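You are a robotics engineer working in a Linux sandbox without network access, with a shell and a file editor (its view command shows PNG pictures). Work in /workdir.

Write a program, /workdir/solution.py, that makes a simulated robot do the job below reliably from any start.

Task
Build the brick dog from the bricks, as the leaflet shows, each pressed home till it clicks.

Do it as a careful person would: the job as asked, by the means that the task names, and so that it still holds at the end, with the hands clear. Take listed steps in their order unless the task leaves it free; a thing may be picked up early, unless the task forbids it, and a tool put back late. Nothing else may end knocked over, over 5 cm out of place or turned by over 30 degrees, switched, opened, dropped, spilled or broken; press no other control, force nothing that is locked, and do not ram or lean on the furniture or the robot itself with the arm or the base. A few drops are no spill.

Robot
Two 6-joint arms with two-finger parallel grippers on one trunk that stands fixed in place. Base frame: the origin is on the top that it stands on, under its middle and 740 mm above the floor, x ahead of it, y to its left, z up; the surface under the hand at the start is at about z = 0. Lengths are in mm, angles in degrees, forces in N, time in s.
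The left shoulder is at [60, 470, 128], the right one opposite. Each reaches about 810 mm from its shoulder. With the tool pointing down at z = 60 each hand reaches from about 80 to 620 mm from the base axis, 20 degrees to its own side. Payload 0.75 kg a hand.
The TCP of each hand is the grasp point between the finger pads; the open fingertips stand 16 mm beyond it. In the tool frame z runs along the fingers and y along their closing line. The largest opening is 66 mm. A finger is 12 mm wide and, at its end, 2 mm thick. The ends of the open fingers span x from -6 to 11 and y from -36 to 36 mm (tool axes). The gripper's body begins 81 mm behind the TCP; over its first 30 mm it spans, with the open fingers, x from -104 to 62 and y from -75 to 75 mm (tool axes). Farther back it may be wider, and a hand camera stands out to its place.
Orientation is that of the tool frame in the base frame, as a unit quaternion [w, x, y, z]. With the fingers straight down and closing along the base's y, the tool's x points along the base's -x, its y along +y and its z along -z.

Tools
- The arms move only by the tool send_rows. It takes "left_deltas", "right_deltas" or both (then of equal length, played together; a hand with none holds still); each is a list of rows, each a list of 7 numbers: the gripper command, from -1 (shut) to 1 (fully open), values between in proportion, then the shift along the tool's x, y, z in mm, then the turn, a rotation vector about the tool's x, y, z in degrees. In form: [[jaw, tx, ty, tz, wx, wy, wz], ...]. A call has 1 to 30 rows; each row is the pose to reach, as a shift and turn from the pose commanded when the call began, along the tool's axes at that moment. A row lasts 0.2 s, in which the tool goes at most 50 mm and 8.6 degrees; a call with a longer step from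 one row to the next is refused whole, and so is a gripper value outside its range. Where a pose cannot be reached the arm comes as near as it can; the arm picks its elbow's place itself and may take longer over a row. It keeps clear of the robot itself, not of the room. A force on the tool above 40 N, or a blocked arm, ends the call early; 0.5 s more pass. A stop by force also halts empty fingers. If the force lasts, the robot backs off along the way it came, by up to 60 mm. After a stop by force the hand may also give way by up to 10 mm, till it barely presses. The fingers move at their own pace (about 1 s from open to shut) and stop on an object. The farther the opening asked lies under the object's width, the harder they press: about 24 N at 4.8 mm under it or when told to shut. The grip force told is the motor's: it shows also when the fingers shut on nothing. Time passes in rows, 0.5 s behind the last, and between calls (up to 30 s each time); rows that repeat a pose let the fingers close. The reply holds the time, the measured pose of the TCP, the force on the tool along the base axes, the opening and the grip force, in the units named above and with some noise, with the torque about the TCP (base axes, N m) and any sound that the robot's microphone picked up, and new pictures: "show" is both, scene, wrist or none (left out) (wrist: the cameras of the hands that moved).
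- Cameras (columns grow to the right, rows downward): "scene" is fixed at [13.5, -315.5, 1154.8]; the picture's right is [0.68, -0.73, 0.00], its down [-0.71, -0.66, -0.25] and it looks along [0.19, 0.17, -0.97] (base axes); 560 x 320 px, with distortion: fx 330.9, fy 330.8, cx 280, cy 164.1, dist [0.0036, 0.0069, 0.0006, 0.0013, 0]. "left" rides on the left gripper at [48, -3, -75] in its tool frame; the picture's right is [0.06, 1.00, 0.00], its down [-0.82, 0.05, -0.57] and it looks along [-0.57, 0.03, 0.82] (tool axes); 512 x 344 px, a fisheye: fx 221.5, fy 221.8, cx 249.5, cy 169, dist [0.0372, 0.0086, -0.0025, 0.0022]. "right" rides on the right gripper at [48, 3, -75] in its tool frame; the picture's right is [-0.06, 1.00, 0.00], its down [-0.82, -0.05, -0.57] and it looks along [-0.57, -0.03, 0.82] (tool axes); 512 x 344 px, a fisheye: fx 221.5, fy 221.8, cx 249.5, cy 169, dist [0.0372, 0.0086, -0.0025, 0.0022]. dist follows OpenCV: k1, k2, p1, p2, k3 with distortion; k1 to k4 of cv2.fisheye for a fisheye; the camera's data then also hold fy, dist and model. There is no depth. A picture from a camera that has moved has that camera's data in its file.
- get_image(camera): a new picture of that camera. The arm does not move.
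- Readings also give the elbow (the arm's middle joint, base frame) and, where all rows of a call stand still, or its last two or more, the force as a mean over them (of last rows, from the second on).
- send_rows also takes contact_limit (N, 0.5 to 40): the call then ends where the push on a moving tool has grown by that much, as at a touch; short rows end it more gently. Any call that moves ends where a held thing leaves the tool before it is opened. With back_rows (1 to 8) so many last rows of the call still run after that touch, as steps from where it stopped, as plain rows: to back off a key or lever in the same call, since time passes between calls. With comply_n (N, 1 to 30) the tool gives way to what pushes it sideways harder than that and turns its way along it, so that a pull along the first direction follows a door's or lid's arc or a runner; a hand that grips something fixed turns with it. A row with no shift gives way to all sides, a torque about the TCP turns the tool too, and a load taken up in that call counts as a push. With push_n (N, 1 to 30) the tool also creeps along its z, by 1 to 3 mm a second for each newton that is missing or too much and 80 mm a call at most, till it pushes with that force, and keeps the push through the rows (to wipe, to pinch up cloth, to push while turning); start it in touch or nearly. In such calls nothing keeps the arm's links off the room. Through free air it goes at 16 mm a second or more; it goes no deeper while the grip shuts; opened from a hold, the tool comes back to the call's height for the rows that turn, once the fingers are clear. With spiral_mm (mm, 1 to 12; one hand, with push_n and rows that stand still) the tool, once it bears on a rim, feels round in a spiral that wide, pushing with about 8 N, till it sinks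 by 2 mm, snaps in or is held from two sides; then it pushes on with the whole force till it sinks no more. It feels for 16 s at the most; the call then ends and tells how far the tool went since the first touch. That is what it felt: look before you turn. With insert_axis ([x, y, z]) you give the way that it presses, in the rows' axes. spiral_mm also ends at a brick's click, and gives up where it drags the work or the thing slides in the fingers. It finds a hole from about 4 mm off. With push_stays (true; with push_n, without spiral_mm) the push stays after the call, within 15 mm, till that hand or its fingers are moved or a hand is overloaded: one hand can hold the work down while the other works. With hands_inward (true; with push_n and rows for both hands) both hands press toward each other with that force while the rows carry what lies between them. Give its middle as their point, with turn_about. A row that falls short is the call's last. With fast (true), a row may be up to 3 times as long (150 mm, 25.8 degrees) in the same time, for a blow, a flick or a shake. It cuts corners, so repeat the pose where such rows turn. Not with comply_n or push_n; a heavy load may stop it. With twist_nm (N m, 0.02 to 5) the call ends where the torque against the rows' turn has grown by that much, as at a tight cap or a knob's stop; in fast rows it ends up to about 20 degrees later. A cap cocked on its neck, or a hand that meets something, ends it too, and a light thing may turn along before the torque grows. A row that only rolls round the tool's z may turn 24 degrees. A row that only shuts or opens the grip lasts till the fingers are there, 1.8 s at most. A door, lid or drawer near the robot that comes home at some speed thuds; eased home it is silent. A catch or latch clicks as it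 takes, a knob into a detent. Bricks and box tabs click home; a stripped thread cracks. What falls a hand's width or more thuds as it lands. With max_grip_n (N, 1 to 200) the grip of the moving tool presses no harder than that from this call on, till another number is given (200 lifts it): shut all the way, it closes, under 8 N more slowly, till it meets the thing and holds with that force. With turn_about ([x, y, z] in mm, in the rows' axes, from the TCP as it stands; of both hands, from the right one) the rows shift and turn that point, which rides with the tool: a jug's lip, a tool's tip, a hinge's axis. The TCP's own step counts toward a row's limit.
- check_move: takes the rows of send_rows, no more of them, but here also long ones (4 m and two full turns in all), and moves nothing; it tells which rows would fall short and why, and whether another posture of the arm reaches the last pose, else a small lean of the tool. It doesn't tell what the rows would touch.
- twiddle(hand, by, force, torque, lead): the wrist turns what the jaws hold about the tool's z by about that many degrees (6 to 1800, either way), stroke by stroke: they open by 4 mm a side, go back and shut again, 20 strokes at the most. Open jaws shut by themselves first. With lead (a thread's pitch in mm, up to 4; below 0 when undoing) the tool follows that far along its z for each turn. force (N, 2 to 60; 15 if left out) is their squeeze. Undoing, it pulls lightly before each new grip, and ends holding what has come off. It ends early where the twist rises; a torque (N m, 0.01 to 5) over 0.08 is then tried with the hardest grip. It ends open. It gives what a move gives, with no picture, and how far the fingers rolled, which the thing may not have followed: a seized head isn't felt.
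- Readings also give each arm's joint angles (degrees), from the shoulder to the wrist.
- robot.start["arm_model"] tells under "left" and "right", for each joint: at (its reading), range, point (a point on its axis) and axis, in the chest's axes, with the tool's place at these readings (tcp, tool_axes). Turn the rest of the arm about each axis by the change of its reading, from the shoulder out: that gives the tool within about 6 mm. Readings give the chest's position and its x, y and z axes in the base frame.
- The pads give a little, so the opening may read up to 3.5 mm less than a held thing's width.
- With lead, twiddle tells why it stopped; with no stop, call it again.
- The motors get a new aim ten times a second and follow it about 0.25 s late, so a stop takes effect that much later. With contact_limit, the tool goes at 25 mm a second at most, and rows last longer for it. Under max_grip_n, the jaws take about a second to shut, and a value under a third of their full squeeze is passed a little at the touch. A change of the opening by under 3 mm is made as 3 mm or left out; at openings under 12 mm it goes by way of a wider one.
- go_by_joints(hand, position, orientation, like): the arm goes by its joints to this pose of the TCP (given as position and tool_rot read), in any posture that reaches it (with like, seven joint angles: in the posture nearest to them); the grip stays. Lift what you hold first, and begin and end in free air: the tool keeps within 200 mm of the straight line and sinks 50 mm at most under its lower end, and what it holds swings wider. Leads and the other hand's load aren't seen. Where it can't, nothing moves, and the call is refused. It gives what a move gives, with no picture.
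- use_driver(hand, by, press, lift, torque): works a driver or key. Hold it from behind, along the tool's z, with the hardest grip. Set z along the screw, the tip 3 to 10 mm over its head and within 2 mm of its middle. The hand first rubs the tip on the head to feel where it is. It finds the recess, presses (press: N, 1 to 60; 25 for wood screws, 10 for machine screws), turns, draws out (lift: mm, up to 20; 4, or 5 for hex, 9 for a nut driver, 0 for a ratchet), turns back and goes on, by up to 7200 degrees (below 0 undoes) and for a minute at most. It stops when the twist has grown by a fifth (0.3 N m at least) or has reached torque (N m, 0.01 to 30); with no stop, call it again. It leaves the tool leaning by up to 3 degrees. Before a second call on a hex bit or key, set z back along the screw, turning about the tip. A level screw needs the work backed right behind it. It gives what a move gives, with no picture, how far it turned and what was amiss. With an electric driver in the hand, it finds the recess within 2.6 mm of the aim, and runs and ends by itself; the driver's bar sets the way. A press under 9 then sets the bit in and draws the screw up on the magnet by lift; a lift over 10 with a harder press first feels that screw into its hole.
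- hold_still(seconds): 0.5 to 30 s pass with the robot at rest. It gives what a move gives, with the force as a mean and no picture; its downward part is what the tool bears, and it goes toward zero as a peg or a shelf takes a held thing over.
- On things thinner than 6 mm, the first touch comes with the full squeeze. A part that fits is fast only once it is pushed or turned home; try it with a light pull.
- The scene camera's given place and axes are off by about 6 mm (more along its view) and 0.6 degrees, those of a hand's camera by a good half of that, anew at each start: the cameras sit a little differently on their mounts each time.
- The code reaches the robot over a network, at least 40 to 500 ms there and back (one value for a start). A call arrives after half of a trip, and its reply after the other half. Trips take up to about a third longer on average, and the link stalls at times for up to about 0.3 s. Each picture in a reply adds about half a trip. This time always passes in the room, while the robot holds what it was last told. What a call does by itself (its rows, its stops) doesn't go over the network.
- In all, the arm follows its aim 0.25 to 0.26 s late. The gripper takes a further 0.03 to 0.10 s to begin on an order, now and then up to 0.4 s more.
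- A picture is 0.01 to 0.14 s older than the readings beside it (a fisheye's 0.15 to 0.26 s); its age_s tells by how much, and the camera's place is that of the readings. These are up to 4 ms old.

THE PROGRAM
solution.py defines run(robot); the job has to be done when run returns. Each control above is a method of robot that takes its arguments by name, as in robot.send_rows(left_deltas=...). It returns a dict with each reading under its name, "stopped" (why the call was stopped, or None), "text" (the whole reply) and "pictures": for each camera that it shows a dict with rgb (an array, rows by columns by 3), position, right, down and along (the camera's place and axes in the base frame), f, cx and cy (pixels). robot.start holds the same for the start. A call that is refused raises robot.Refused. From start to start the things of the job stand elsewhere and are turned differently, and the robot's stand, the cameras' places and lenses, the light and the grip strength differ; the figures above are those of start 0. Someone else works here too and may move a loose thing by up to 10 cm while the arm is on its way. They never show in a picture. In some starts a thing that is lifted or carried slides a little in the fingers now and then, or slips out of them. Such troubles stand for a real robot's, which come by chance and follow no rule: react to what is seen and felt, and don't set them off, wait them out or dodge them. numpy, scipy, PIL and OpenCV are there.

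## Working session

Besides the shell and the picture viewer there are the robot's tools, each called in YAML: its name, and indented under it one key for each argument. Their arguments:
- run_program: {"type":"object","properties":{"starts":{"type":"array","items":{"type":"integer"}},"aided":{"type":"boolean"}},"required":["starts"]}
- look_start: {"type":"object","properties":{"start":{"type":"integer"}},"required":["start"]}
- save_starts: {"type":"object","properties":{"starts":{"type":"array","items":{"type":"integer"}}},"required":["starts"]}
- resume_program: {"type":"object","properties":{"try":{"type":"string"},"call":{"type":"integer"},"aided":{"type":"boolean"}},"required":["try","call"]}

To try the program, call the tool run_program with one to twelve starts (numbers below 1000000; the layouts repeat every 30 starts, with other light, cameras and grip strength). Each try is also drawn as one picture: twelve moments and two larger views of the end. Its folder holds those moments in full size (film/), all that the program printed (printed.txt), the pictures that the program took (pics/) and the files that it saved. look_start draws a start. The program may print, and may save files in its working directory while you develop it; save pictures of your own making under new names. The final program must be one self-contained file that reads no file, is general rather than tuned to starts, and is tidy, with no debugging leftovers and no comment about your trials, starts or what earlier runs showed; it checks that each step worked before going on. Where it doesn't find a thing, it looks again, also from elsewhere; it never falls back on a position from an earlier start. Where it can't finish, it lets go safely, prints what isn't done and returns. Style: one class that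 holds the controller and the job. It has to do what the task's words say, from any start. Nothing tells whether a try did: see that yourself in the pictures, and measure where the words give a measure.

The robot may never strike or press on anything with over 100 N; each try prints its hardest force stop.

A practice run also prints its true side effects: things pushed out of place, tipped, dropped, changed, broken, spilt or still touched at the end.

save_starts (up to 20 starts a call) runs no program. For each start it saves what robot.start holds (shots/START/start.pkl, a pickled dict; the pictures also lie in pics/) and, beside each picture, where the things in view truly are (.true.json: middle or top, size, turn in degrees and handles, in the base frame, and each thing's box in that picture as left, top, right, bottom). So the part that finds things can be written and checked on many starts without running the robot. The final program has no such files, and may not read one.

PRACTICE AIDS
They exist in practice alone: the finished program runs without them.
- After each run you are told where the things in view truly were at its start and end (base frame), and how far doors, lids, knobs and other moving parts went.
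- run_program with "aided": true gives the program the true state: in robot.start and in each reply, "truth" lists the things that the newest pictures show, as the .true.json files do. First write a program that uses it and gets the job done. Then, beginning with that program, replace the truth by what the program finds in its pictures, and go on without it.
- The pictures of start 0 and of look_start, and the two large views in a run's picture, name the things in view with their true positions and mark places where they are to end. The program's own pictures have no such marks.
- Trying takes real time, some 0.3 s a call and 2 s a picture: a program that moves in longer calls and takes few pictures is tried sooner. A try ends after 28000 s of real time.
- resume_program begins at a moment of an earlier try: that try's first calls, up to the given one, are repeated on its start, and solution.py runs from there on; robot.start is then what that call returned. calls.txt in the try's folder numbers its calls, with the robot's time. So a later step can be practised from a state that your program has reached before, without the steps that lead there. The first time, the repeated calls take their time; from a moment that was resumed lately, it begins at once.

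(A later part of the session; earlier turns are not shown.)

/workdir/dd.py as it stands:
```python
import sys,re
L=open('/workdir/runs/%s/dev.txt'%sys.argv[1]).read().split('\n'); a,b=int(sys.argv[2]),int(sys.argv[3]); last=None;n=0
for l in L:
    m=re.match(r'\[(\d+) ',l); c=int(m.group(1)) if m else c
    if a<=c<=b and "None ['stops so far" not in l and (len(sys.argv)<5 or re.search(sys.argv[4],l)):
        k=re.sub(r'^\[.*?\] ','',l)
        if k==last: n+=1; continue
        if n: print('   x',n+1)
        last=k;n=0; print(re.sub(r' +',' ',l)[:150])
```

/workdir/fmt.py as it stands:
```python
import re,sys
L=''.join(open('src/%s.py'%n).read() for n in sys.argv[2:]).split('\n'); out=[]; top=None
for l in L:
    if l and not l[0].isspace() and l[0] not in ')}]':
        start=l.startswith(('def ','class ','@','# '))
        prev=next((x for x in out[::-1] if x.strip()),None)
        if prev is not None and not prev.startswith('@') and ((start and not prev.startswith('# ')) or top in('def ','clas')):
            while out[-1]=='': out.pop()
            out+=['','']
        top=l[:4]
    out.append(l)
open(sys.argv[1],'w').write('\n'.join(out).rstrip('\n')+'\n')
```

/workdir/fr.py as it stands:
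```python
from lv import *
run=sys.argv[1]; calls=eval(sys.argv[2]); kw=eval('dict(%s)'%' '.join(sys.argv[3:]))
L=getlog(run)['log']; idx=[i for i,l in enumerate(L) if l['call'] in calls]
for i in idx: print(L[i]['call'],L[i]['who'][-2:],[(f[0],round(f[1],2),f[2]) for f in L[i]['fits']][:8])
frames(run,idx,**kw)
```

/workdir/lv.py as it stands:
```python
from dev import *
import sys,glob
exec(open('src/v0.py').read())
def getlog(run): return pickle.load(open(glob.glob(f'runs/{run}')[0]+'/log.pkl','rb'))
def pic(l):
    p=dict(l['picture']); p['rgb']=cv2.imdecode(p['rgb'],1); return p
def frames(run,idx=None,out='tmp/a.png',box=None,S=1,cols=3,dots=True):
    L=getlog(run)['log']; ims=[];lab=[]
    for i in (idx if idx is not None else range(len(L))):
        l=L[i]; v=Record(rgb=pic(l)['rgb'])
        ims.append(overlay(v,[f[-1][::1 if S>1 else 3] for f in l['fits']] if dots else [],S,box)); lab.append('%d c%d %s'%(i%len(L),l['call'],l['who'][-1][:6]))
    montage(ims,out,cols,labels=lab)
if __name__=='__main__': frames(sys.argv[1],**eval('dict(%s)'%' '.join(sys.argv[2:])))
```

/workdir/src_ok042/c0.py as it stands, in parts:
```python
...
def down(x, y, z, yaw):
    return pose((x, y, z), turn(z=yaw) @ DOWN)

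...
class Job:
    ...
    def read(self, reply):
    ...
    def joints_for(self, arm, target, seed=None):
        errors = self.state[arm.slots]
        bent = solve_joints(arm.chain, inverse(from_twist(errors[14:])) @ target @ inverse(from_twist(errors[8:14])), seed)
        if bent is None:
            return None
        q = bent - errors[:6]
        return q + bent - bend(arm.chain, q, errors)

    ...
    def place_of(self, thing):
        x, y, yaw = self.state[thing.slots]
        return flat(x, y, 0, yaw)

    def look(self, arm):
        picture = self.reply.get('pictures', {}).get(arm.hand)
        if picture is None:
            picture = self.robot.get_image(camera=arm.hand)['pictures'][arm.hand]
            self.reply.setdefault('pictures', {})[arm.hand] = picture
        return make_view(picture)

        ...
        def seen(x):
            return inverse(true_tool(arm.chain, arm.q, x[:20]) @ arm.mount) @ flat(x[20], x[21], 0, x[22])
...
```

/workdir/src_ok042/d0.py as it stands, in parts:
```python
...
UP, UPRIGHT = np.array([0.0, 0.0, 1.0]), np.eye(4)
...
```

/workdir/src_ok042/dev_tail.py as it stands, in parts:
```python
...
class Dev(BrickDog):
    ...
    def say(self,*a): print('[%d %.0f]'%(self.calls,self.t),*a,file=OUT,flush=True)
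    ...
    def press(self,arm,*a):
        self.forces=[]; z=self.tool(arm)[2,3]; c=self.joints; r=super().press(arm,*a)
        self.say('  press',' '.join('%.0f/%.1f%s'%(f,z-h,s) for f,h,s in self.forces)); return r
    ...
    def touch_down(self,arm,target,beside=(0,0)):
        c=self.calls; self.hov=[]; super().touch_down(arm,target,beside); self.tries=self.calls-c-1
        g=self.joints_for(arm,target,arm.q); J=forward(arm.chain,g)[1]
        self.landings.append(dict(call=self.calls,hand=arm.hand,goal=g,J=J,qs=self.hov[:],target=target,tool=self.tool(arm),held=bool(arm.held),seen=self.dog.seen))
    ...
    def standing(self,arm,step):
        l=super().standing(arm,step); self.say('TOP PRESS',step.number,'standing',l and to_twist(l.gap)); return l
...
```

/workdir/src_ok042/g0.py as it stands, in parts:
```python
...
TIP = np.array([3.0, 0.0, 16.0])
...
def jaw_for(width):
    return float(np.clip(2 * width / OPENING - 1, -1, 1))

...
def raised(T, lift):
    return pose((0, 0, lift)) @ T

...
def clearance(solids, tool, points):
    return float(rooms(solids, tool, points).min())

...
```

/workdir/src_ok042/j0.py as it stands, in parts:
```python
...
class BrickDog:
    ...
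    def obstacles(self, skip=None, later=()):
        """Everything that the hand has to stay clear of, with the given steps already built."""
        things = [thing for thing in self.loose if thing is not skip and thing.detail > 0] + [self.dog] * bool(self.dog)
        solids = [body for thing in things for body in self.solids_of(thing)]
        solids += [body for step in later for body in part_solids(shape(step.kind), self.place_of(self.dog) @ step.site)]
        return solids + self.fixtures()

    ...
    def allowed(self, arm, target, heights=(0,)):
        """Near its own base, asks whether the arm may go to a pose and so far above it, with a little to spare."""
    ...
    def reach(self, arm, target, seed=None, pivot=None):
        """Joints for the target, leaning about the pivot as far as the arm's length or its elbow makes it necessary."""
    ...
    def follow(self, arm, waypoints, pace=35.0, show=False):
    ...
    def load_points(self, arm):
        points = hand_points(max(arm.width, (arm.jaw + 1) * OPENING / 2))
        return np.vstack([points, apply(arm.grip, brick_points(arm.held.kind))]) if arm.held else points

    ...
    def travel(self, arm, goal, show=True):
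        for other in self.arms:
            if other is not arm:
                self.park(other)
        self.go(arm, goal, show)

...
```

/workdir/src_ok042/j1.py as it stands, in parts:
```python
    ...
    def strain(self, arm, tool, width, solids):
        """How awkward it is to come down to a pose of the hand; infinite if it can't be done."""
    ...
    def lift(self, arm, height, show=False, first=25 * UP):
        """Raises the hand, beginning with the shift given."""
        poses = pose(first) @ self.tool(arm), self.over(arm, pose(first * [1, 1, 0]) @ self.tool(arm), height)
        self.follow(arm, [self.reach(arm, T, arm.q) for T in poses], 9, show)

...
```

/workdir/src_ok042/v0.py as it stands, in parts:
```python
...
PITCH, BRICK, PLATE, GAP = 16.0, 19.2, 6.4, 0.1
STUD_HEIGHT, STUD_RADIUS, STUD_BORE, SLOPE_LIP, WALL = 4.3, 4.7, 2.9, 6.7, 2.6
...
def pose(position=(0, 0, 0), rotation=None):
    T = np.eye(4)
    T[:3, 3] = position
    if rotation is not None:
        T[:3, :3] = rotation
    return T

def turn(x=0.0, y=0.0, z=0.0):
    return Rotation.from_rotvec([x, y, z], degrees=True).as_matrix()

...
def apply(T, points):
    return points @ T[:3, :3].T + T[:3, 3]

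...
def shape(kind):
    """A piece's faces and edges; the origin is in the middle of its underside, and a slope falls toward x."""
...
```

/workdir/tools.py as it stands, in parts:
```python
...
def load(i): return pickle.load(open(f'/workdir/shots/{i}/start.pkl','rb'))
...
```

View /workdir/tmp/a.png

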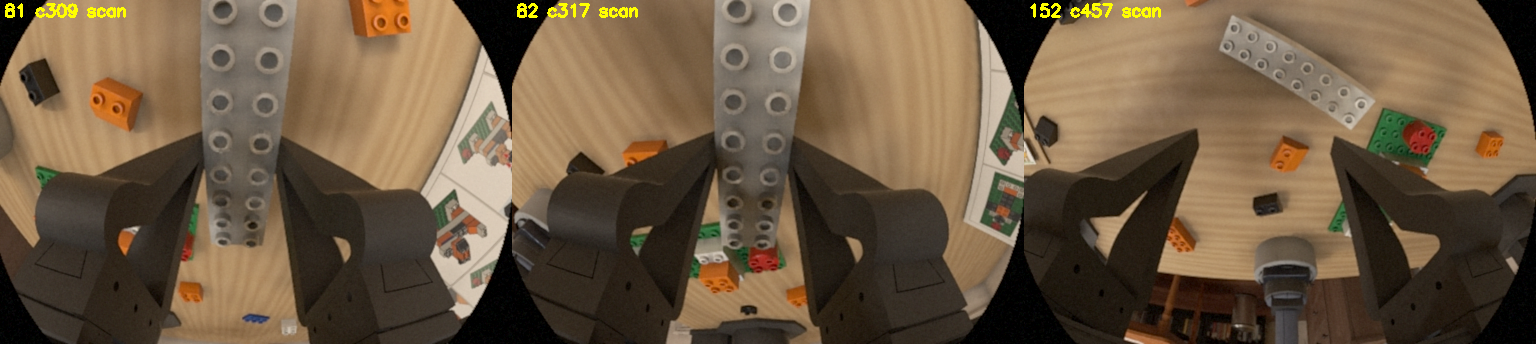

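```bash
cd /workdir; export OMP_NUM_THREADS=1 OPENBLAS_NUM_THREADS=1; python dd.py 043_start102 160 240 "gone" | cut -c1-200; python fr.py 043_start102 "(181,182,229,230)" "S=1.4,cols=2,dots=False" 2>&1 | tail -4; grep -H "gone" runs/04[123]_*/dev.txt | cut -c1-150 | head -80
```

```text
[182 303] gone white 1x2 [277.98 -17.66 -23.66] False
181 ['approach', 'scan'] [('orange 2x2', 0.59, 244), ('red round', 0.58, 212)]
182 ['approach', 'scan'] [('orange 2x2', 0.59, 243), ('red round', 0.63, 209)]
229 ['approach', 'scan'] [('base', 0.61, 1882), ('orange 2x2', 0.65, 242), ('orange 2x2', 0.69, 224)]
230 ['approach', 'scan'] [('base', 0.62, 1336), ('orange 2x2', 0.74, 225)]
runs/041_start64/dev.txt:[65 98]   gone white 2x4 [ 460.6  -409.72  -23.53] False
runs/041_start66/dev.txt:[205 536]   gone white 2x8 [413.43 105.61  68.62] False
runs/041_start68/dev.txt:[19 54]   gone red round [406.13 -56.64  39.28] False
runs/041_start68/dev.txt:[19 54]   gone blue plate [ 304.37 -161.07  -78.04] False
runs/041_start71/dev.txt:[219 407]   gone white 2x8 [222.47 184.72  52.03] False
runs/041_start71/dev.txt:[359 784]   gone black 2x3 [ 606.96 -306.13  -48.02] False
runs/041_start71/dev.txt:[370 830]   gone black 2x3 [ 605.37 -305.2   -47.83] False
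runs/041_start77/dev.txt:[174 327]   gone orange 2x2 [ 393.18 -129.68  -30.47] False
runs/041_start79/dev.txt:[296 559]   gone white 1x2 [331.21  90.08 -29.22] False
runs/041_start88/dev.txt:[37 88]   gone white 2x4 [ 407.02 -540.92  -88.16] False
runs/042_start100/dev.txt:[211 469]   gone orange 2x3 [129.17   1.71 -90.23] False
runs/042_start101/dev.txt:[19 50]   gone orange 2x2 [289.16  -1.74   6.98] False
runs/042_start101/dev.txt:[19 50]   gone orange 2x2 [484.08  97.74   2.88] False
runs/042_start95/dev.txt:[29 84]   gone white 2x4 [ 289.95 -383.78   22.08] False
runs/042_start96/dev.txt:[579 1320]   gone orange 2x2 [281.6  183.66  -5.3 ] False
runs/042_start98/dev.txt:[19 50]   gone blue plate [ 301.98 -161.64  -78.17] False
runs/042_start98/dev.txt:[19 50]   gone orange 2x2 [ 407.72 -212.61   -7.24] False
runs/043_start102/dev.txt:[182 303]   gone white 1x2 [277.98 -17.66 -23.66] False
runs/043_start102/dev.txt:[562 1068]   gone orange 2x3 [290.08  -0.03 179.05] False
runs/043_start103/dev.txt:[512 1214]   gone orange 2x4 [241.87 162.56  -1.79] False
runs/043_start106/dev.txt:[286 642]   gone white 1x2 [ 205.19 -418.74   79.35] False
runs/043_start109/dev.txt:[29 90]   gone white 2x4 [ 280.7  -294.52   51.78] False
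runs/043_start110/dev.txt:[476 1288]   gone black round [ 446.05 -586.     30.75] False
runs/043_start111/dev.txt:[117 288]   gone orange 2x2 [391.37 -38.44   2.2 ] False
runs/043_start99/dev.txt:[15 40]   gone white 1x2 [ 380.93 -162.8    89.26] False
runs/043_start99/dev.txt:[371 780]   gone orange slope [169.27  -0.63  90.  ] False
```

View /workdir/tmp/a.png

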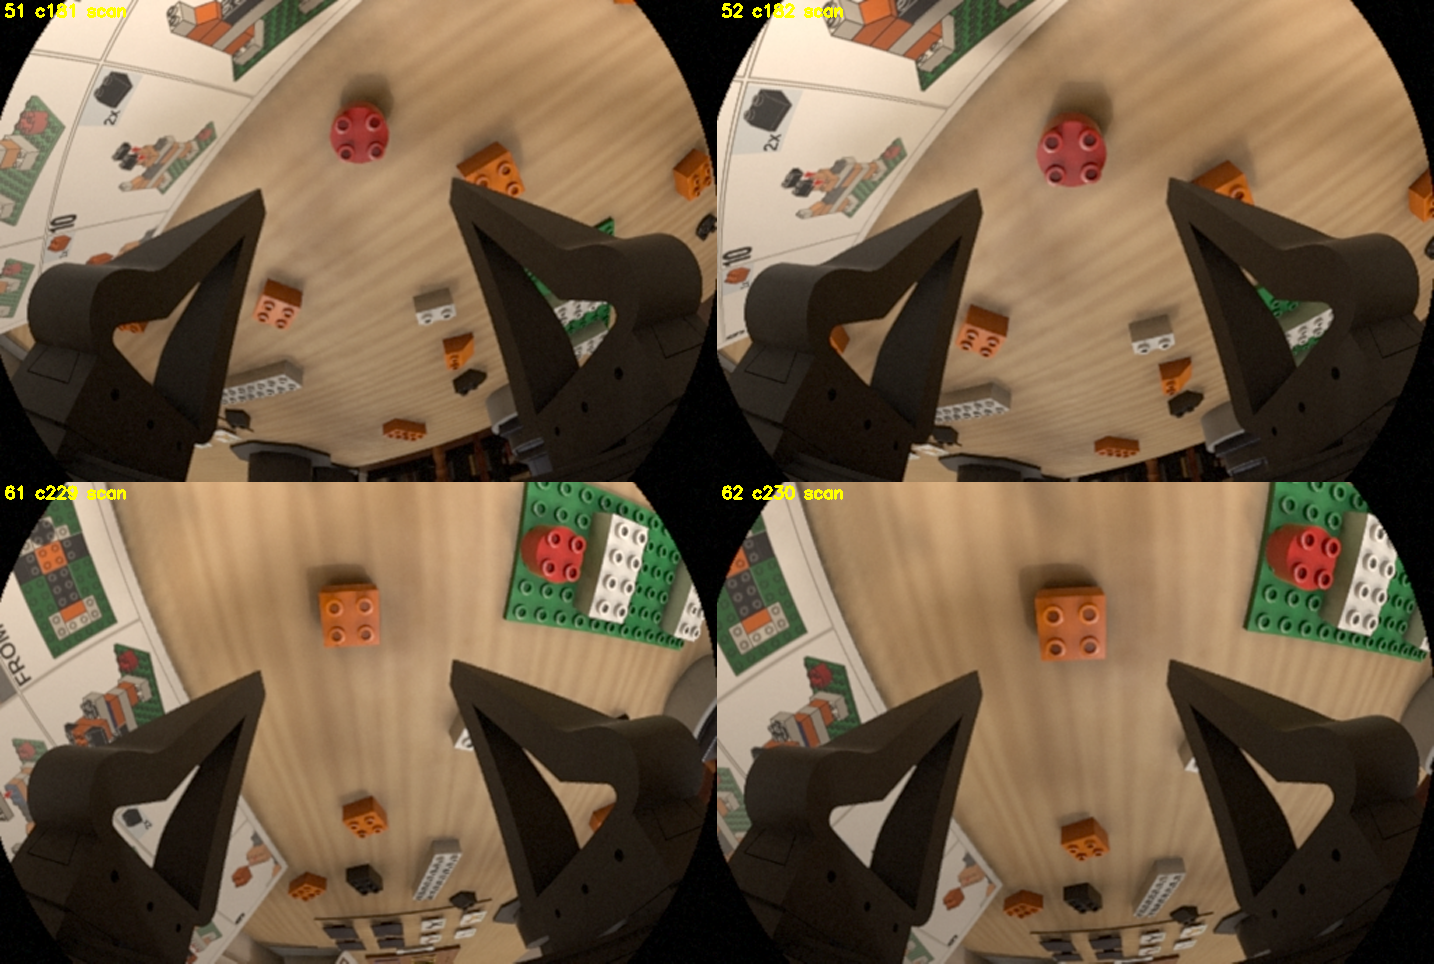

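```bash
cd /workdir; export OMP_NUM_THREADS=1 OPENBLAS_NUM_THREADS=1; python dd.py 043_start102 1060 1250 | cut -c1-230; cat src/p0.py
```

```text
[1063 1858] lying aside 0.34 above 6.87 [0.09 0.26 6.87 0.18 0.51 0.33] F 0.4 n 6 m 0.55 0.54
[1071 1864] press 3/2.7 6/3.2 12/3.9 11/6.2 19/6.3 23/6.4 28/6.7 click 6/6.7
[1073 1868] DONE 15 orange 2x2 pushes 0 pops 0 asks 330
[1073 1868] plan black slope [ 117.34 24.84 -164.51] right cost 0.0/0.0 (180, 0, 0, 0) 
[1095 1930] grip 0.61 168 [-0.12 0.06 2.14 -0.14 -1.07 0.23]
[1095 1930] lying aside 0.33 above 3.09 [ 0.26 -0.16 2.88 0.01 1.48 -0.34] F 0.3 n 8 m 0.61 0.52
[1102 1936] press 6/0.1 6/1.1 8/2.4 13/2.8 8/3.0 16/3.0 click -1/3.0
[1104 1939] DONE 16 black slope pushes 0 pops 0 asks 330
[1104 1939] plan black slope [245.89 339.06 -33.39] left cost 2.8/1.8 (0, 0, 16, 0) 
[1122 1989] lying aside 0.46 above 6.21 [ 0.3 0.35 6.15 -0.26 0.41 0.5 ] F 0.2 n 4 m 0.65 0.47
[1127 1994] press 0/1.4 12/1.4 13/1.4 18/1.5 -6/1.1
[1128 1994] lying aside 1.25 above 3.78 [0.82 0.95 3.77 0.01 0.02 0.44] F -5.6 n 4 m 0.67 0.49
[1134 2012] lying aside 1.14 above 4.05 [0.85 0.75 4.02 0.01 0.21 0.58] F -1.8 n 4 m 0.65 0.48
[1137 2014] reply ['heard: pop']
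[1138 2015] press 3/1.2 10/1.7 7/4.0 pop 7/4.3 click
[1143 2028] TOP PRESS 15 standing [-0.3 -0.04 1.72 -0.67 -1.21 0.26]
[1155 2047] reply ['stopped in row 1 (right hand): the force on the tool passed its limit at 42 N (the readings are from after the stop); the commande
[1156 2048] press 8/0.1 13/0.1 18/0.1 19/0.1 28/0.1 32/0.1 2/0.0 -4/-0.1
[1160 2053] TOP PRESS 17 standing [ 0.69 -0.27 -1.23 -0.65 -0.48 0.48]
[1170 2066] press 7/0.0 16/0.0 22/0.0 30/0.0 31/0.0 38/0.1 -2/-0.1
[1174 2072] TOP PRESS 15 standing [-0.34 0.03 1.34 -0.74 -1.13 0.5 ]
[1187 2092] reply ['stopped in row 1 (right hand): the force on the tool passed its limit at 43 N (the readings are from after the stop); the commande
[1188 2092] press 9/0.1 14/0.1 18/0.1 25/0.1 30/0.1 28/0.1 35/0.1 1/0.0 -4/-0.3
[1192 2098] TOP PRESS 17 standing [ 0.66 -0.14 -1. -0.56 -0.3 0.69]
[1206 2121] press 9/0.1 19/0.1 24/-0.0 30/0.1 28/0.1 35/0.1 38/0.1 1/0.0
[1210 2126] TOP PRESS 15 standing [-0.29 0.3 1.13 -0.06 -1.28 0.76]
[1225 2151] reply ['stopped in row 1 (right hand): the force on the tool passed its limit at 44 N (the readings are from after the stop); the commande
[1226 2152] press 8/0.1 13/0.1 14/0.1 24/0.1 32/0.1 37/0.1 37/0.1 2/0.1 -4/-0.1
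[1230 2158] TOP PRESS 17 standing [ 0.74 -0.17 -1.39 -0.4 -0.25 0.62]
[1242 2176] reply ['stopped in row 1 (right hand): the force on the tool passed its limit at 44 N (the readings are from after the stop); the commande
[1243 2177] press 10/0.2 13/0.3 19/0.3 28/0.3 32/0.3 36/0.3 0/0.2 -5/0.1
[1244 2179] DONE 17 black slope pushes 6 pops 1 asks 330


# The leaflet

LEAFLET = (  # piece; its middle in studs from the plate's middle, toward the nose and to the side; its level in plates; its turn
    ('white 2x4', -4, 0, 1, 90), ('white 2x4', 2, 0, 1, 90), ('red round', 5, 0, 1, 0),
    ('orange 2x2', -4, 0, 4, 0), ('orange 2x2', 2, 0, 4, 0),
    ('white 2x8', -1, 0, 7, 0),
    ('orange 2x3', 1.5, 0, 10, 0), ('black 2x3', -1.5, 0, 10, 0), ('orange 2x2', -4, 0, 10, 0),
    ('blue plate', 1.5, 0, 13, 0), ('orange slope', -4, 0, 13, 0),
    ('white 2x4', 2, 0, 14, 0), ('white 1x2', -4.5, 0, 16, 0),
    ('orange 2x4', 1, 0, 17, 90), ('black round', 3, 0, 17, 0),
    ('orange 2x2', 1, 0, 20, 0),
    ('black slope', 1, -2, 20, -90), ('black slope', 1, 2, 20, 90),
)

def leaflet_steps():
    """The steps, each with the direction that leads away from a piece already beside it, and with the height
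    over its seat to which the piece must have sunk to be let go without a click."""
    steps = []
    for number, (kind, x, y, level, yaw) in enumerate(LEAFLET):
        step = Record(number=number, kind=kind, site=flat(x * PITCH, y * PITCH, level * PLATE, yaw), away=np.zeros(2),
                      on_neck=x == 1 and y == 0, overhangs=y != 0, relays=0, is_on=False)
        step.sunk = 1.0 if step.overhangs else 3.2 if len(shape(kind).studs) > 4 else 2.0
        for other in steps:
            offset = step.site[:3, 3] - other.site[:3, 3]
            span = sum(np.abs(s.site[:2, :2]) @ shape(s.kind).half for s in (step, other))
            if offset[2] == 0 and (np.abs(offset[:2]) < span + 1).all():
                step.away = unit(offset[:2])
        steps.append(step)
    return steps

def lying_of(kind, site, gap):
    """How a piece lies that is off its site by gap: at worst aside, and on average shifted and above."""
    studs = shape(kind).studs * [1, 1, 0]
    moved = apply(gap, studs) - studs
    return Record(aside=np.linalg.norm(moved[:, :2], axis=1).max(), shift=site[:2, :2] @ moved[:, :2].mean(0),
                  above=moved[:, 2].mean(), gap=gap)

def is_engaged(lying, doubt=0.0):
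    """The deeper a piece has sunk, the surer it is that its studs are in."""
    return lying.aside < doubt + np.interp(lying.above, (2.3, 3.3, 4.0, 4.6, 5.2), (2.5, 1.0, 0.5, 0.4, 0))

def pushing_poses(step):
    """Poses with the fingertips on two rows of studs, and their opening. An ear alone would lever the head off,
    so there the second finger bears on the far side of the head."""
    x, y, z = shape(step.kind).studs.mean(0) + UP * STUD_HEIGHT
    x, turned, opening = (x - PITCH, 90, 2 * PITCH - 2) if step.overhangs else (x, 0, PITCH - 2)
    return [step.site @ down(x, y, z, turned + yaw) @ pose(rotation=turn(y=pitch)) @ pose(-TIP)
            for pitch in (0, 8, -8, 16, -16, 24, -24) for yaw in (0, 180)], opening
```

```bash
cd /workdir; grep -h "TOP PRESS 1[357]" runs/0[34]*/dev.txt | cut -c1-120 | head -70; grep -oh "heard:[^']*" runs/*/dev.txt | sort | uniq -c | sort -rn | head -20
```

```text
[601 1485] TOP PRESS 15 standing [ 0.85  0.04  1.36 -0.1   0.1   0.17]
[622 1517] TOP PRESS 17 standing [ 0.7   0.96 -2.27 -0.63 -0.36 -1.61]
[514 1351] TOP PRESS 15 standing [-0.24 -0.08  0.03  0.03  0.7   0.06]
[557 1447] TOP PRESS 17 standing [ 0.07  0.33 -1.09 -0.11  1.22 -0.56]
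[518 1099] TOP PRESS 15 standing [-0.62  0.03 -1.05 -0.27  0.73 -0.3 ]
[536 1127] TOP PRESS 17 standing [-0.15 -0.02  0.05  0.5   0.75 -0.1 ]
[570 1408] TOP PRESS 15 standing [-0.01  0.21  0.63  0.22  0.3   0.16]
[552 1099] TOP PRESS 15 standing [-0.14 -0.25 -0.15  1.03  0.32  0.09]
[483 1077] TOP PRESS 13 standing [ 0.07 -0.35 -0.1   0.52  0.15 -0.21]
[588 1310] TOP PRESS 15 standing [ 0.18  0.08  0.34  0.18 -0.77  0.14]
[603 1332] TOP PRESS 17 standing [ 0.54  0.01 -0.92 -0.54 -2.17  0.1 ]
[651 1529] TOP PRESS 15 standing [-0.2  -0.37  0.38 -1.65 -0.36 -0.41]
[628 1638] TOP PRESS 15 standing [-0.42 -0.14  0.79 -0.2   0.41 -0.24]
[696 1817] TOP PRESS 15 standing [-0.12 -0.26  0.56 -1.68 -0.59 -0.44]
[709 1466] TOP PRESS 15 standing None
[681 1781] TOP PRESS 15 standing [-0.08  0.08  0.11  0.39 -0.07 -0.04]
[773 1754] TOP PRESS 17 standing None
[729 1345] TOP PRESS 13 standing [ 2.1  -2.21 -0.06  0.05  1.21 -0.59]
[746 1373] TOP PRESS 13 standing None
[787 1887] TOP PRESS 15 standing [ 3.   -1.7   4.03  0.24  0.2   0.11]
[711 1596] TOP PRESS 13 standing [-2.36  0.15  3.27  0.19  0.19 -0.09]
[482 977] TOP PRESS 13 standing [ 0.12  0.26 -0.33  0.97 -0.92  0.09]
[610 1277] TOP PRESS 15 standing [ 0.08 -0.26  0.13 -1.63 -0.48 -0.05]
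[619 1292] TOP PRESS 17 standing [ 0.28 -0.2  -1.77 -0.13  2.71  0.35]
[581 1226] TOP PRESS 15 standing [ 0.1   0.19  0.17  1.31 -0.96 -0.49]
[623 1323] TOP PRESS 15 standing [-0.14 -0.09  0.6  -0.41 -0.69 -0.26]
[641 1352] TOP PRESS 17 standing [ 0.28 -0.35 -0.98  0.02  0.76  0.55]
[643 1625] TOP PRESS 15 standing [ 0.   -0.45  1.55 -0.54 -1.38 -0.14]
[1060 2461] TOP PRESS 15 standing [-0.39 -0.44  1.51  2.3  -0.42  0.17]
[618 1201] TOP PRESS 15 standing [ 0.73 -0.48  2.26  0.22  0.25  0.74]
[679 1548] TOP PRESS 17 standing [ 0.23 -0.07 -1.45 -0.6   3.41  0.65]
[858 1821] TOP PRESS 15 standing [-0.06 -0.17  0.34 -0.91 -0.47 -0.15]
[652 1390] TOP PRESS 15 standing [ 0.08 -0.22  0.01 -0.99 -0.52 -0.22]
[631 1467] TOP PRESS 15 standing [-0.37 -0.06 -0.64  0.02  0.38 -0.11]
[647 1492] TOP PRESS 17 standing [ 0.37  0.2  -1.26 -0.11  2.14 -0.23]
[744 1474] TOP PRESS 15 standing [-0.23 -0.19  0.99 -1.16 -0.95 -0.1 ]
[716 1668] TOP PRESS 17 standing [ 0.08 -0.02 -1.03 -0.78  2.23  1.29]
[698 1484] TOP PRESS 17 standing [ 0.18 -0.43 -1.04  0.17  1.99  0.31]
[1143 2028] TOP PRESS 15 standing [-0.3  -0.04  1.72 -0.67 -1.21  0.26]
[1160 2053] TOP PRESS 17 standing [ 0.69 -0.27 -1.23 -0.65 -0.48  0.48]
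[1174 2072] TOP PRESS 15 standing [-0.34  0.03  1.34 -0.74 -1.13  0.5 ]
[1192 2098] TOP PRESS 17 standing [ 0.66 -0.14 -1.   -0.56 -0.3   0.69]
[1210 2126] TOP PRESS 15 standing [-0.29  0.3   1.13 -0.06 -1.28  0.76]
[1230 2158] TOP PRESS 17 standing [ 0.74 -0.17 -1.39 -0.4  -0.25  0.62]
[699 1790] TOP PRESS 17 standing [ 0.02  0.37 -0.06 -0.02  1.44  0.27]
[612 1666] TOP PRESS 17 standing [ 0.3  -0.27 -1.48 -0.63  2.59  0.18]
[548 1312] TOP PRESS 15 standing [-0.32  0.22  1.01  1.15 -0.19  0.24]
[519 1194] TOP PRESS 13 standing [ 1.3   0.24 -1.52 -0.03 -1.03  0.06]
[617 1460] TOP PRESS 15 standing [-0.1  -1.85  2.94  1.83 -0.19 -0.22]
[670 1611] TOP PRESS 15 standing [-0.04  0.15  0.93  0.48  0.03 -0.23]
     66 heard: click
     32 heard: pop
     19 heard: thud
     12 heard: click, pop
      2 heard: pop, click
      1 heard: pop, click, pop
      1 heard: click, pop, click
```

```bash
cd /workdir; cat src/x_top.py; cat mk.sh; cat src/x_drop.py | head -40; grep -n "RESUME" *.py | head; tail -8 runs/043_start102/calls.txt | cut -c1-200; sed -n '1136,1140p' runs/043_start102/calls.txt | cut -c1-300; python -c "
import json;d=json.load(open('shots/0/pics/000_scene.true.json'));print(json.dumps(d)[:900])"
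```

```text
_attach,_seat=Dev.attach,Dev.seat
def attach(self,arm,step,site):
    if (step.number+int(self.robot.start['left_position'][0]*10))%3==0 and not getattr(step,'spoilt',0):
        step.spoilt=1; rng=np.random.default_rng(int(self.t*10)); aim=2.5*COMPASS[rng.integers(24)]+2.5*step.away
        self.touch_down(arm,*(self.over_site(arm,site,STUD_HEIGHT,aim+k*step.away) for k in (0,3)))
        self.take_stock(arm,site); self.say('SPOIL',step.number,step.kind,aim)
        solids=self.obstacles(); self.dog.parts.append((shape(step.kind),step.site)); return self.release(arm,solids)
    _attach(self,arm,step,site)
def seat(self,arm,step,site,lying,clicks,clung):
    if clung: self.say('CLUNG',clung)
    if (step.number+int(self.robot.start['left_position'][0]*10))%3==1 and not getattr(step,'spoilt',0) and is_engaged(lying,.3) and self.clicks==clicks:
        step.spoilt=1; self.press(arm,lying.above,5,5,True); self.say('SPOIL lift',step.number,step.kind)
        return self.clicks>clicks
    return _seat(self,arm,step,site,lying,clicks,clung)
Dev.attach,Dev.seat=attach,seat
cd /workdir; python fmt.py core.py v0 k0 d0 g0 p0 j0 j1; python fmt.py final.py v0 k0 d0 g0 p0 j0 j1 z0
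cat core.py src/dev_tail.py $1 > solution.py; cd tmp; python -c "import sys; sys.path.insert(0,'..'); import solution"

VARIANTS=((('black slope',-5,-2,1,0),('orange 2x2',-5,2,1,0),('white 1x2',-1.5,-2,1,0),('white 2x4',4,2,1,0),('blue plate',3.5,2,4,0),('red round',-1,2,1,0)),
(('white 2x8',0,2,1,0),('black round',-3,2,4,0),('black 2x3',-4.5,-2,1,0),('orange 2x4',4,-2,1,0),('orange slope',2,2,4,0),('blue plate',3.5,-2,4,0)))

_deliver=Dev.deliver
def deliver(self,arm,step):
    if not getattr(step,'dropped',0):
        step.dropped=1; rng=np.random.default_rng(int(self.t*10))
        spot=self.free_place(arm,step,np.eye(4)); p=spot[:3,3]+[0,0,rng.uniform(100,115)]; out=unit((p-arm.chain.shoulder)*[1,1,0]); b=np.degrees(np.arctan2(out[1],out[0]))
        for k in range(40):
            T=turned_about(down(*p,b+rng.choice([0,180,90,-90])),p,turn(*np.cross(out,UP)*rng.uniform(55,85)))
            q=self.joints_for(arm,T)
            if q is not None and clearance(self.obstacles(),T,self.load_points(arm))>8: break
        else: return _deliver(self,arm,step)
        self.travel(arm,q); self.say('DROP',step.kind,p.round(),(T@arm.grip)[2,:3]); self.set_jaw(arm,66); self.lose(arm); raise Setback('dropped')
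    _deliver(self,arm,step)
Dev.deliver=deliver
def build(self):
    global LEAFLET
    LEAFLET=VARIANTS[int(self.robot.start['left_position'][0]*10)%2]; self.steps=leaflet_steps()
    for s in self.steps: s.overhangs=False
    self.persist(self.find_dog, lambda: self.dog_seen, 'finding the plate')
    for step in self.steps:
        self.joints,self.pops=step.number,0
        try: self.persist(lambda: self.advance(step), lambda: self.is_done(step), 'the ' + step.kind)
        except Defeat as e:
            self.say('DEFEAT',e); self.fallen=None; self.surveys=0
            for a in self.arms:
                if a.held: self.withdraw(a); self.put_down(a,step)
            self.fallen=None
            for t in self.loose: t.askew=False
            self.dog.parts=(self.dog.parts+[self.dog.parts[0]])[:step.number+2]
Dev.build=build
solution.py:2160:OUT=open('dev.txt','w'); RESUME=None
solution.py:2171:        if RESUME:
solution.py:2172:            robot.n,d=pickle.loads(zlib.decompress(base64.b64decode(RESUME))); self.__dict__.update(d); self.pictures={}; self.reply={}; self.pushes=d.get('pushes',0)
solution.py:2188:        if not RESUME: super().choose_direction()
1241 2175.3 s send_rows
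1242 2176.3 s send_rows
1243 2177.1 s send_rows
1244 2178.9 s send_rows
1245 2180.6 s send_rows
1246 2184.5 s send_rows
1247 2185.3 s go_by_joints
1248 2186.3 s send_rows
1136 2013.3 s send_rows
1137 2014.1 s send_rows
1138 2015.2 s send_rows
1139 2016.4 s send_rows
1140 2018.0 s send_rows
{"time_s": 0.0, "things": [{"name": "green base plate", "centre": [302.0, -206.0, 5.0], "size": [192.0, 96.0, 11.0], "yaw": 89.0, "tilt": 0, "foot_top_z": [0.0, 11.0], "box": [281, 142, 324, 195]}, {"name": "white two-by-four brick", "centre": [417.0, -166.0, 12.0], "size": [64.0, 32.0, 23.0], "yaw": 79.0, "tilt": 0, "foot_top_z": [0.0, 23.0]}, {"name": "white two-by-four brick", "centre": [180.0, -271.0, 12.0], "size": [64.0, 32.0, 23.0], "yaw": 28.0, "tilt": 0, "foot_top_z": [0.0, 23.0], "box": [294, 194, 307, 215]}, {"name": "red round brick", "centre": [248.0, -575.0, 12.0], "size": [32.0, 32.0, 23.0], "yaw": -33.0, "tilt": 0, "foot_top_z": [0.0, 23.0], "box": [376, 246, 388, 255]}, {"name": "orange two-by-two brick", "centre": [161.0, -353.0, 12.0], "size": [32.0, 32.0, 23.0], "yaw": -154.0, "tilt": 0, "foot_top_z": [0.0, 23.0], "box": [310, 219, 319, 230]}, {"name": "orange two-by-
```

```bash
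cd /workdir; export OMP_NUM_THREADS=1 OPENBLAS_NUM_THREADS=1; cat > mkres.py <<'E'
import sys,pickle,base64
run,call,tail=sys.argv[1],int(sys.argv[2]),sys.argv[3] if len(sys.argv)>3 else None
S=pickle.load(open('runs/%s/snaps.pkl'%run,'rb')); c=max(k for k in S if k<=call); print('snap',c,sorted(S)[-12:])
open('tmp/res_tail.py','w').write('\nRESUME=%r\n'%base64.b64encode(S[c]).decode()+(open(tail).read() if tail else ''))
E
cat > src/x_state.py <<'E'
def side_views(self):
    arm=self.arms[1]; dog=self.place_of(self.dog); p=apply(dog,np.array([16,0,125.]))
    n=0
    for bearing in range(0,360,30):
        for pitch in (50,35):
            T=down(*p,bearing)@pose(rotation=turn(y=-pitch))@pose((-10,0,-55))
            q=self.joints_for(arm,T)
            if q is None or clearance(self.obstacles(),T,self.load_points(arm))<10 or not self.allowed(arm,T): continue
            try: self.travel(arm,q)
            except Setback as e: self.say(e); continue
            self.look(arm); n+=1
            self.say('VIEW',bearing,pitch,[(t['name'],t['centre'],t['tilt'],t['foot_top_z']) for t in self.reply.get('truth') or [] if t['centre'][2]>100])
            break
def poke(self,number,most):
    pushed=self.steps[number]; x,y,z=shape(pushed.kind).studs.mean(0)+UP*STUD_HEIGHT
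    tools=[pushed.site@down(x,y,z,yaw)@pose(rotation=turn(y=pitch))@pose(-TIP) for pitch in (0,8,-8) for yaw in (0,180)]
    arm=self.arms[1]; solids=self.obstacles()
    tool=min(tools,key=lambda t:self.strain(arm,raised(self.place_of(self.dog)@t,3),6,solids)-40*(-1-t[2,2]))
    self.travel(arm,self.reach(arm,raised(self.place_of(self.dog)@tool,30))); self.standing(arm,pushed)
    arm.jaw=jaw_for(PITCH-2); target=self.dog.seen@tool
    self.follow(arm,[self.reach(arm,raised(target,15),arm.q)],5); self.touch_down(arm,target); self.say('POKE',number)
    self.press(arm,1,most,most,True); self.lift(arm,30); arm.jaw=1.0
def build(self):
    side_views(self)
    for number,most in ((16,12),(17,12),(16,16),(17,16)):
        c=self.clicks+self.pops; poke(self,number,most)
        if self.clicks+self.pops>c: break
    side_views(self)
Dev.build=build
E
python mkres.py 043_start102 1244 src/x_state.py; sh mk.sh tmp/res_tail.py
```

```text
snap 1227 [1015, 1026, 1073, 1082, 1104, 1112, 1140, 1157, 1171, 1189, 1207, 1227]
```

resume_program:
  try: "043_start102"
  call: 1227
  aided: true

```text
start 102: the program ran to its end; ended at 2305 s after 43 calls; force stops 7, the hardest at 44 N; side effects: none; picture: runs/044_start102/film.png
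truly, at the start (base frame, mm): green base plate middle [153.0, -120.0, 5.0], turned -11.0 degrees; white two-by-four brick middle [318.0, -230.0, 12.0], turned -164.0 degrees; white two-by-four brick middle [103.0, -251.0, 12.0], turned -27.0 degrees; red round brick middle [428.0, -66.0, 12.0], turned 143.0 degrees; orange two-by-two brick middle [403.0, -269.0, 12.0], turned -18.0 degrees; orange two-by-two brick middle [222.0, -282.0, 12.0], turned 94.0 degrees; white two-by-eight brick middle [300.0, 214.0, 12.0], turned -102.0 degrees; orange two-by-two brick middle [352.0, -110.0, 12.0], turned -96.0 degrees; black two-by-three brick middle [387.0, 211.0, 12.0], turned 106.0 degrees; orange two-by-three brick middle [466.0, 222.0, 12.0], turned 44.0 degrees; orange two-by-two sloped brick middle [198.0, 0.0, 12.0], turned -116.0 degrees; blue two-by-three building plate middle [332.0, -424.0, 5.0], turned -26.0 degrees; white one-by-two brick middle [279.0, -18.0, 12.0], turned -114.0 degrees; white two-by-four brick middle [411.0, -475.0, 12.0], turned 102.0 degrees; orange two-by-four brick middle [53.0, 170.0, 12.0], turned 14.0 degrees; black round plate middle [116.0, -313.0, 5.0], turned 1.0 degrees
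truly, at the end (base frame, mm): green base plate middle [150.0, -132.0, 5.0], turned -10.0 degrees; white two-by-four brick middle [87.0, -121.0, 18.0], turned -100.0 degrees; white two-by-four brick middle [182.0, -138.0, 18.0], turned -100.0 degrees; red round brick middle [229.0, -147.0, 18.0], turned 80.0 degrees; orange two-by-two brick middle [182.0, -138.0, 37.0], turned -10.0 degrees; orange two-by-two brick middle [87.0, -121.0, 76.0], turned -100.0 degrees; white two-by-eight brick middle [135.0, -129.0, 57.0], turned 170.0 degrees; orange two-by-two brick middle [87.0, -121.0, 37.0], turned -100.0 degrees; black two-by-three brick middle [127.0, -128.0, 76.0], turned -10.0 degrees; orange two-by-three brick middle [174.0, -137.0, 76.0], turned 170.0 degrees; orange two-by-two sloped brick middle [87.0, -121.0, 95.0], turned -10.0 degrees; blue two-by-three building plate middle [174.0, -137.0, 89.0], turned -10.0 degrees; white one-by-two brick middle [80.0, -120.0, 114.0], turned 79.0 degrees; white two-by-four brick middle [182.0, -138.0, 101.0], turned 170.0 degrees; orange two-by-four brick middle [166.0, -135.0, 121.0], turned 80.0 degrees; black round plate middle [198.0, -141.0, 114.0], turned -100.0 degrees
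The dog is built, and every piece has been pressed home.
parts 18 joints 18 clicks 20 t 2305.4 cpu 26
```

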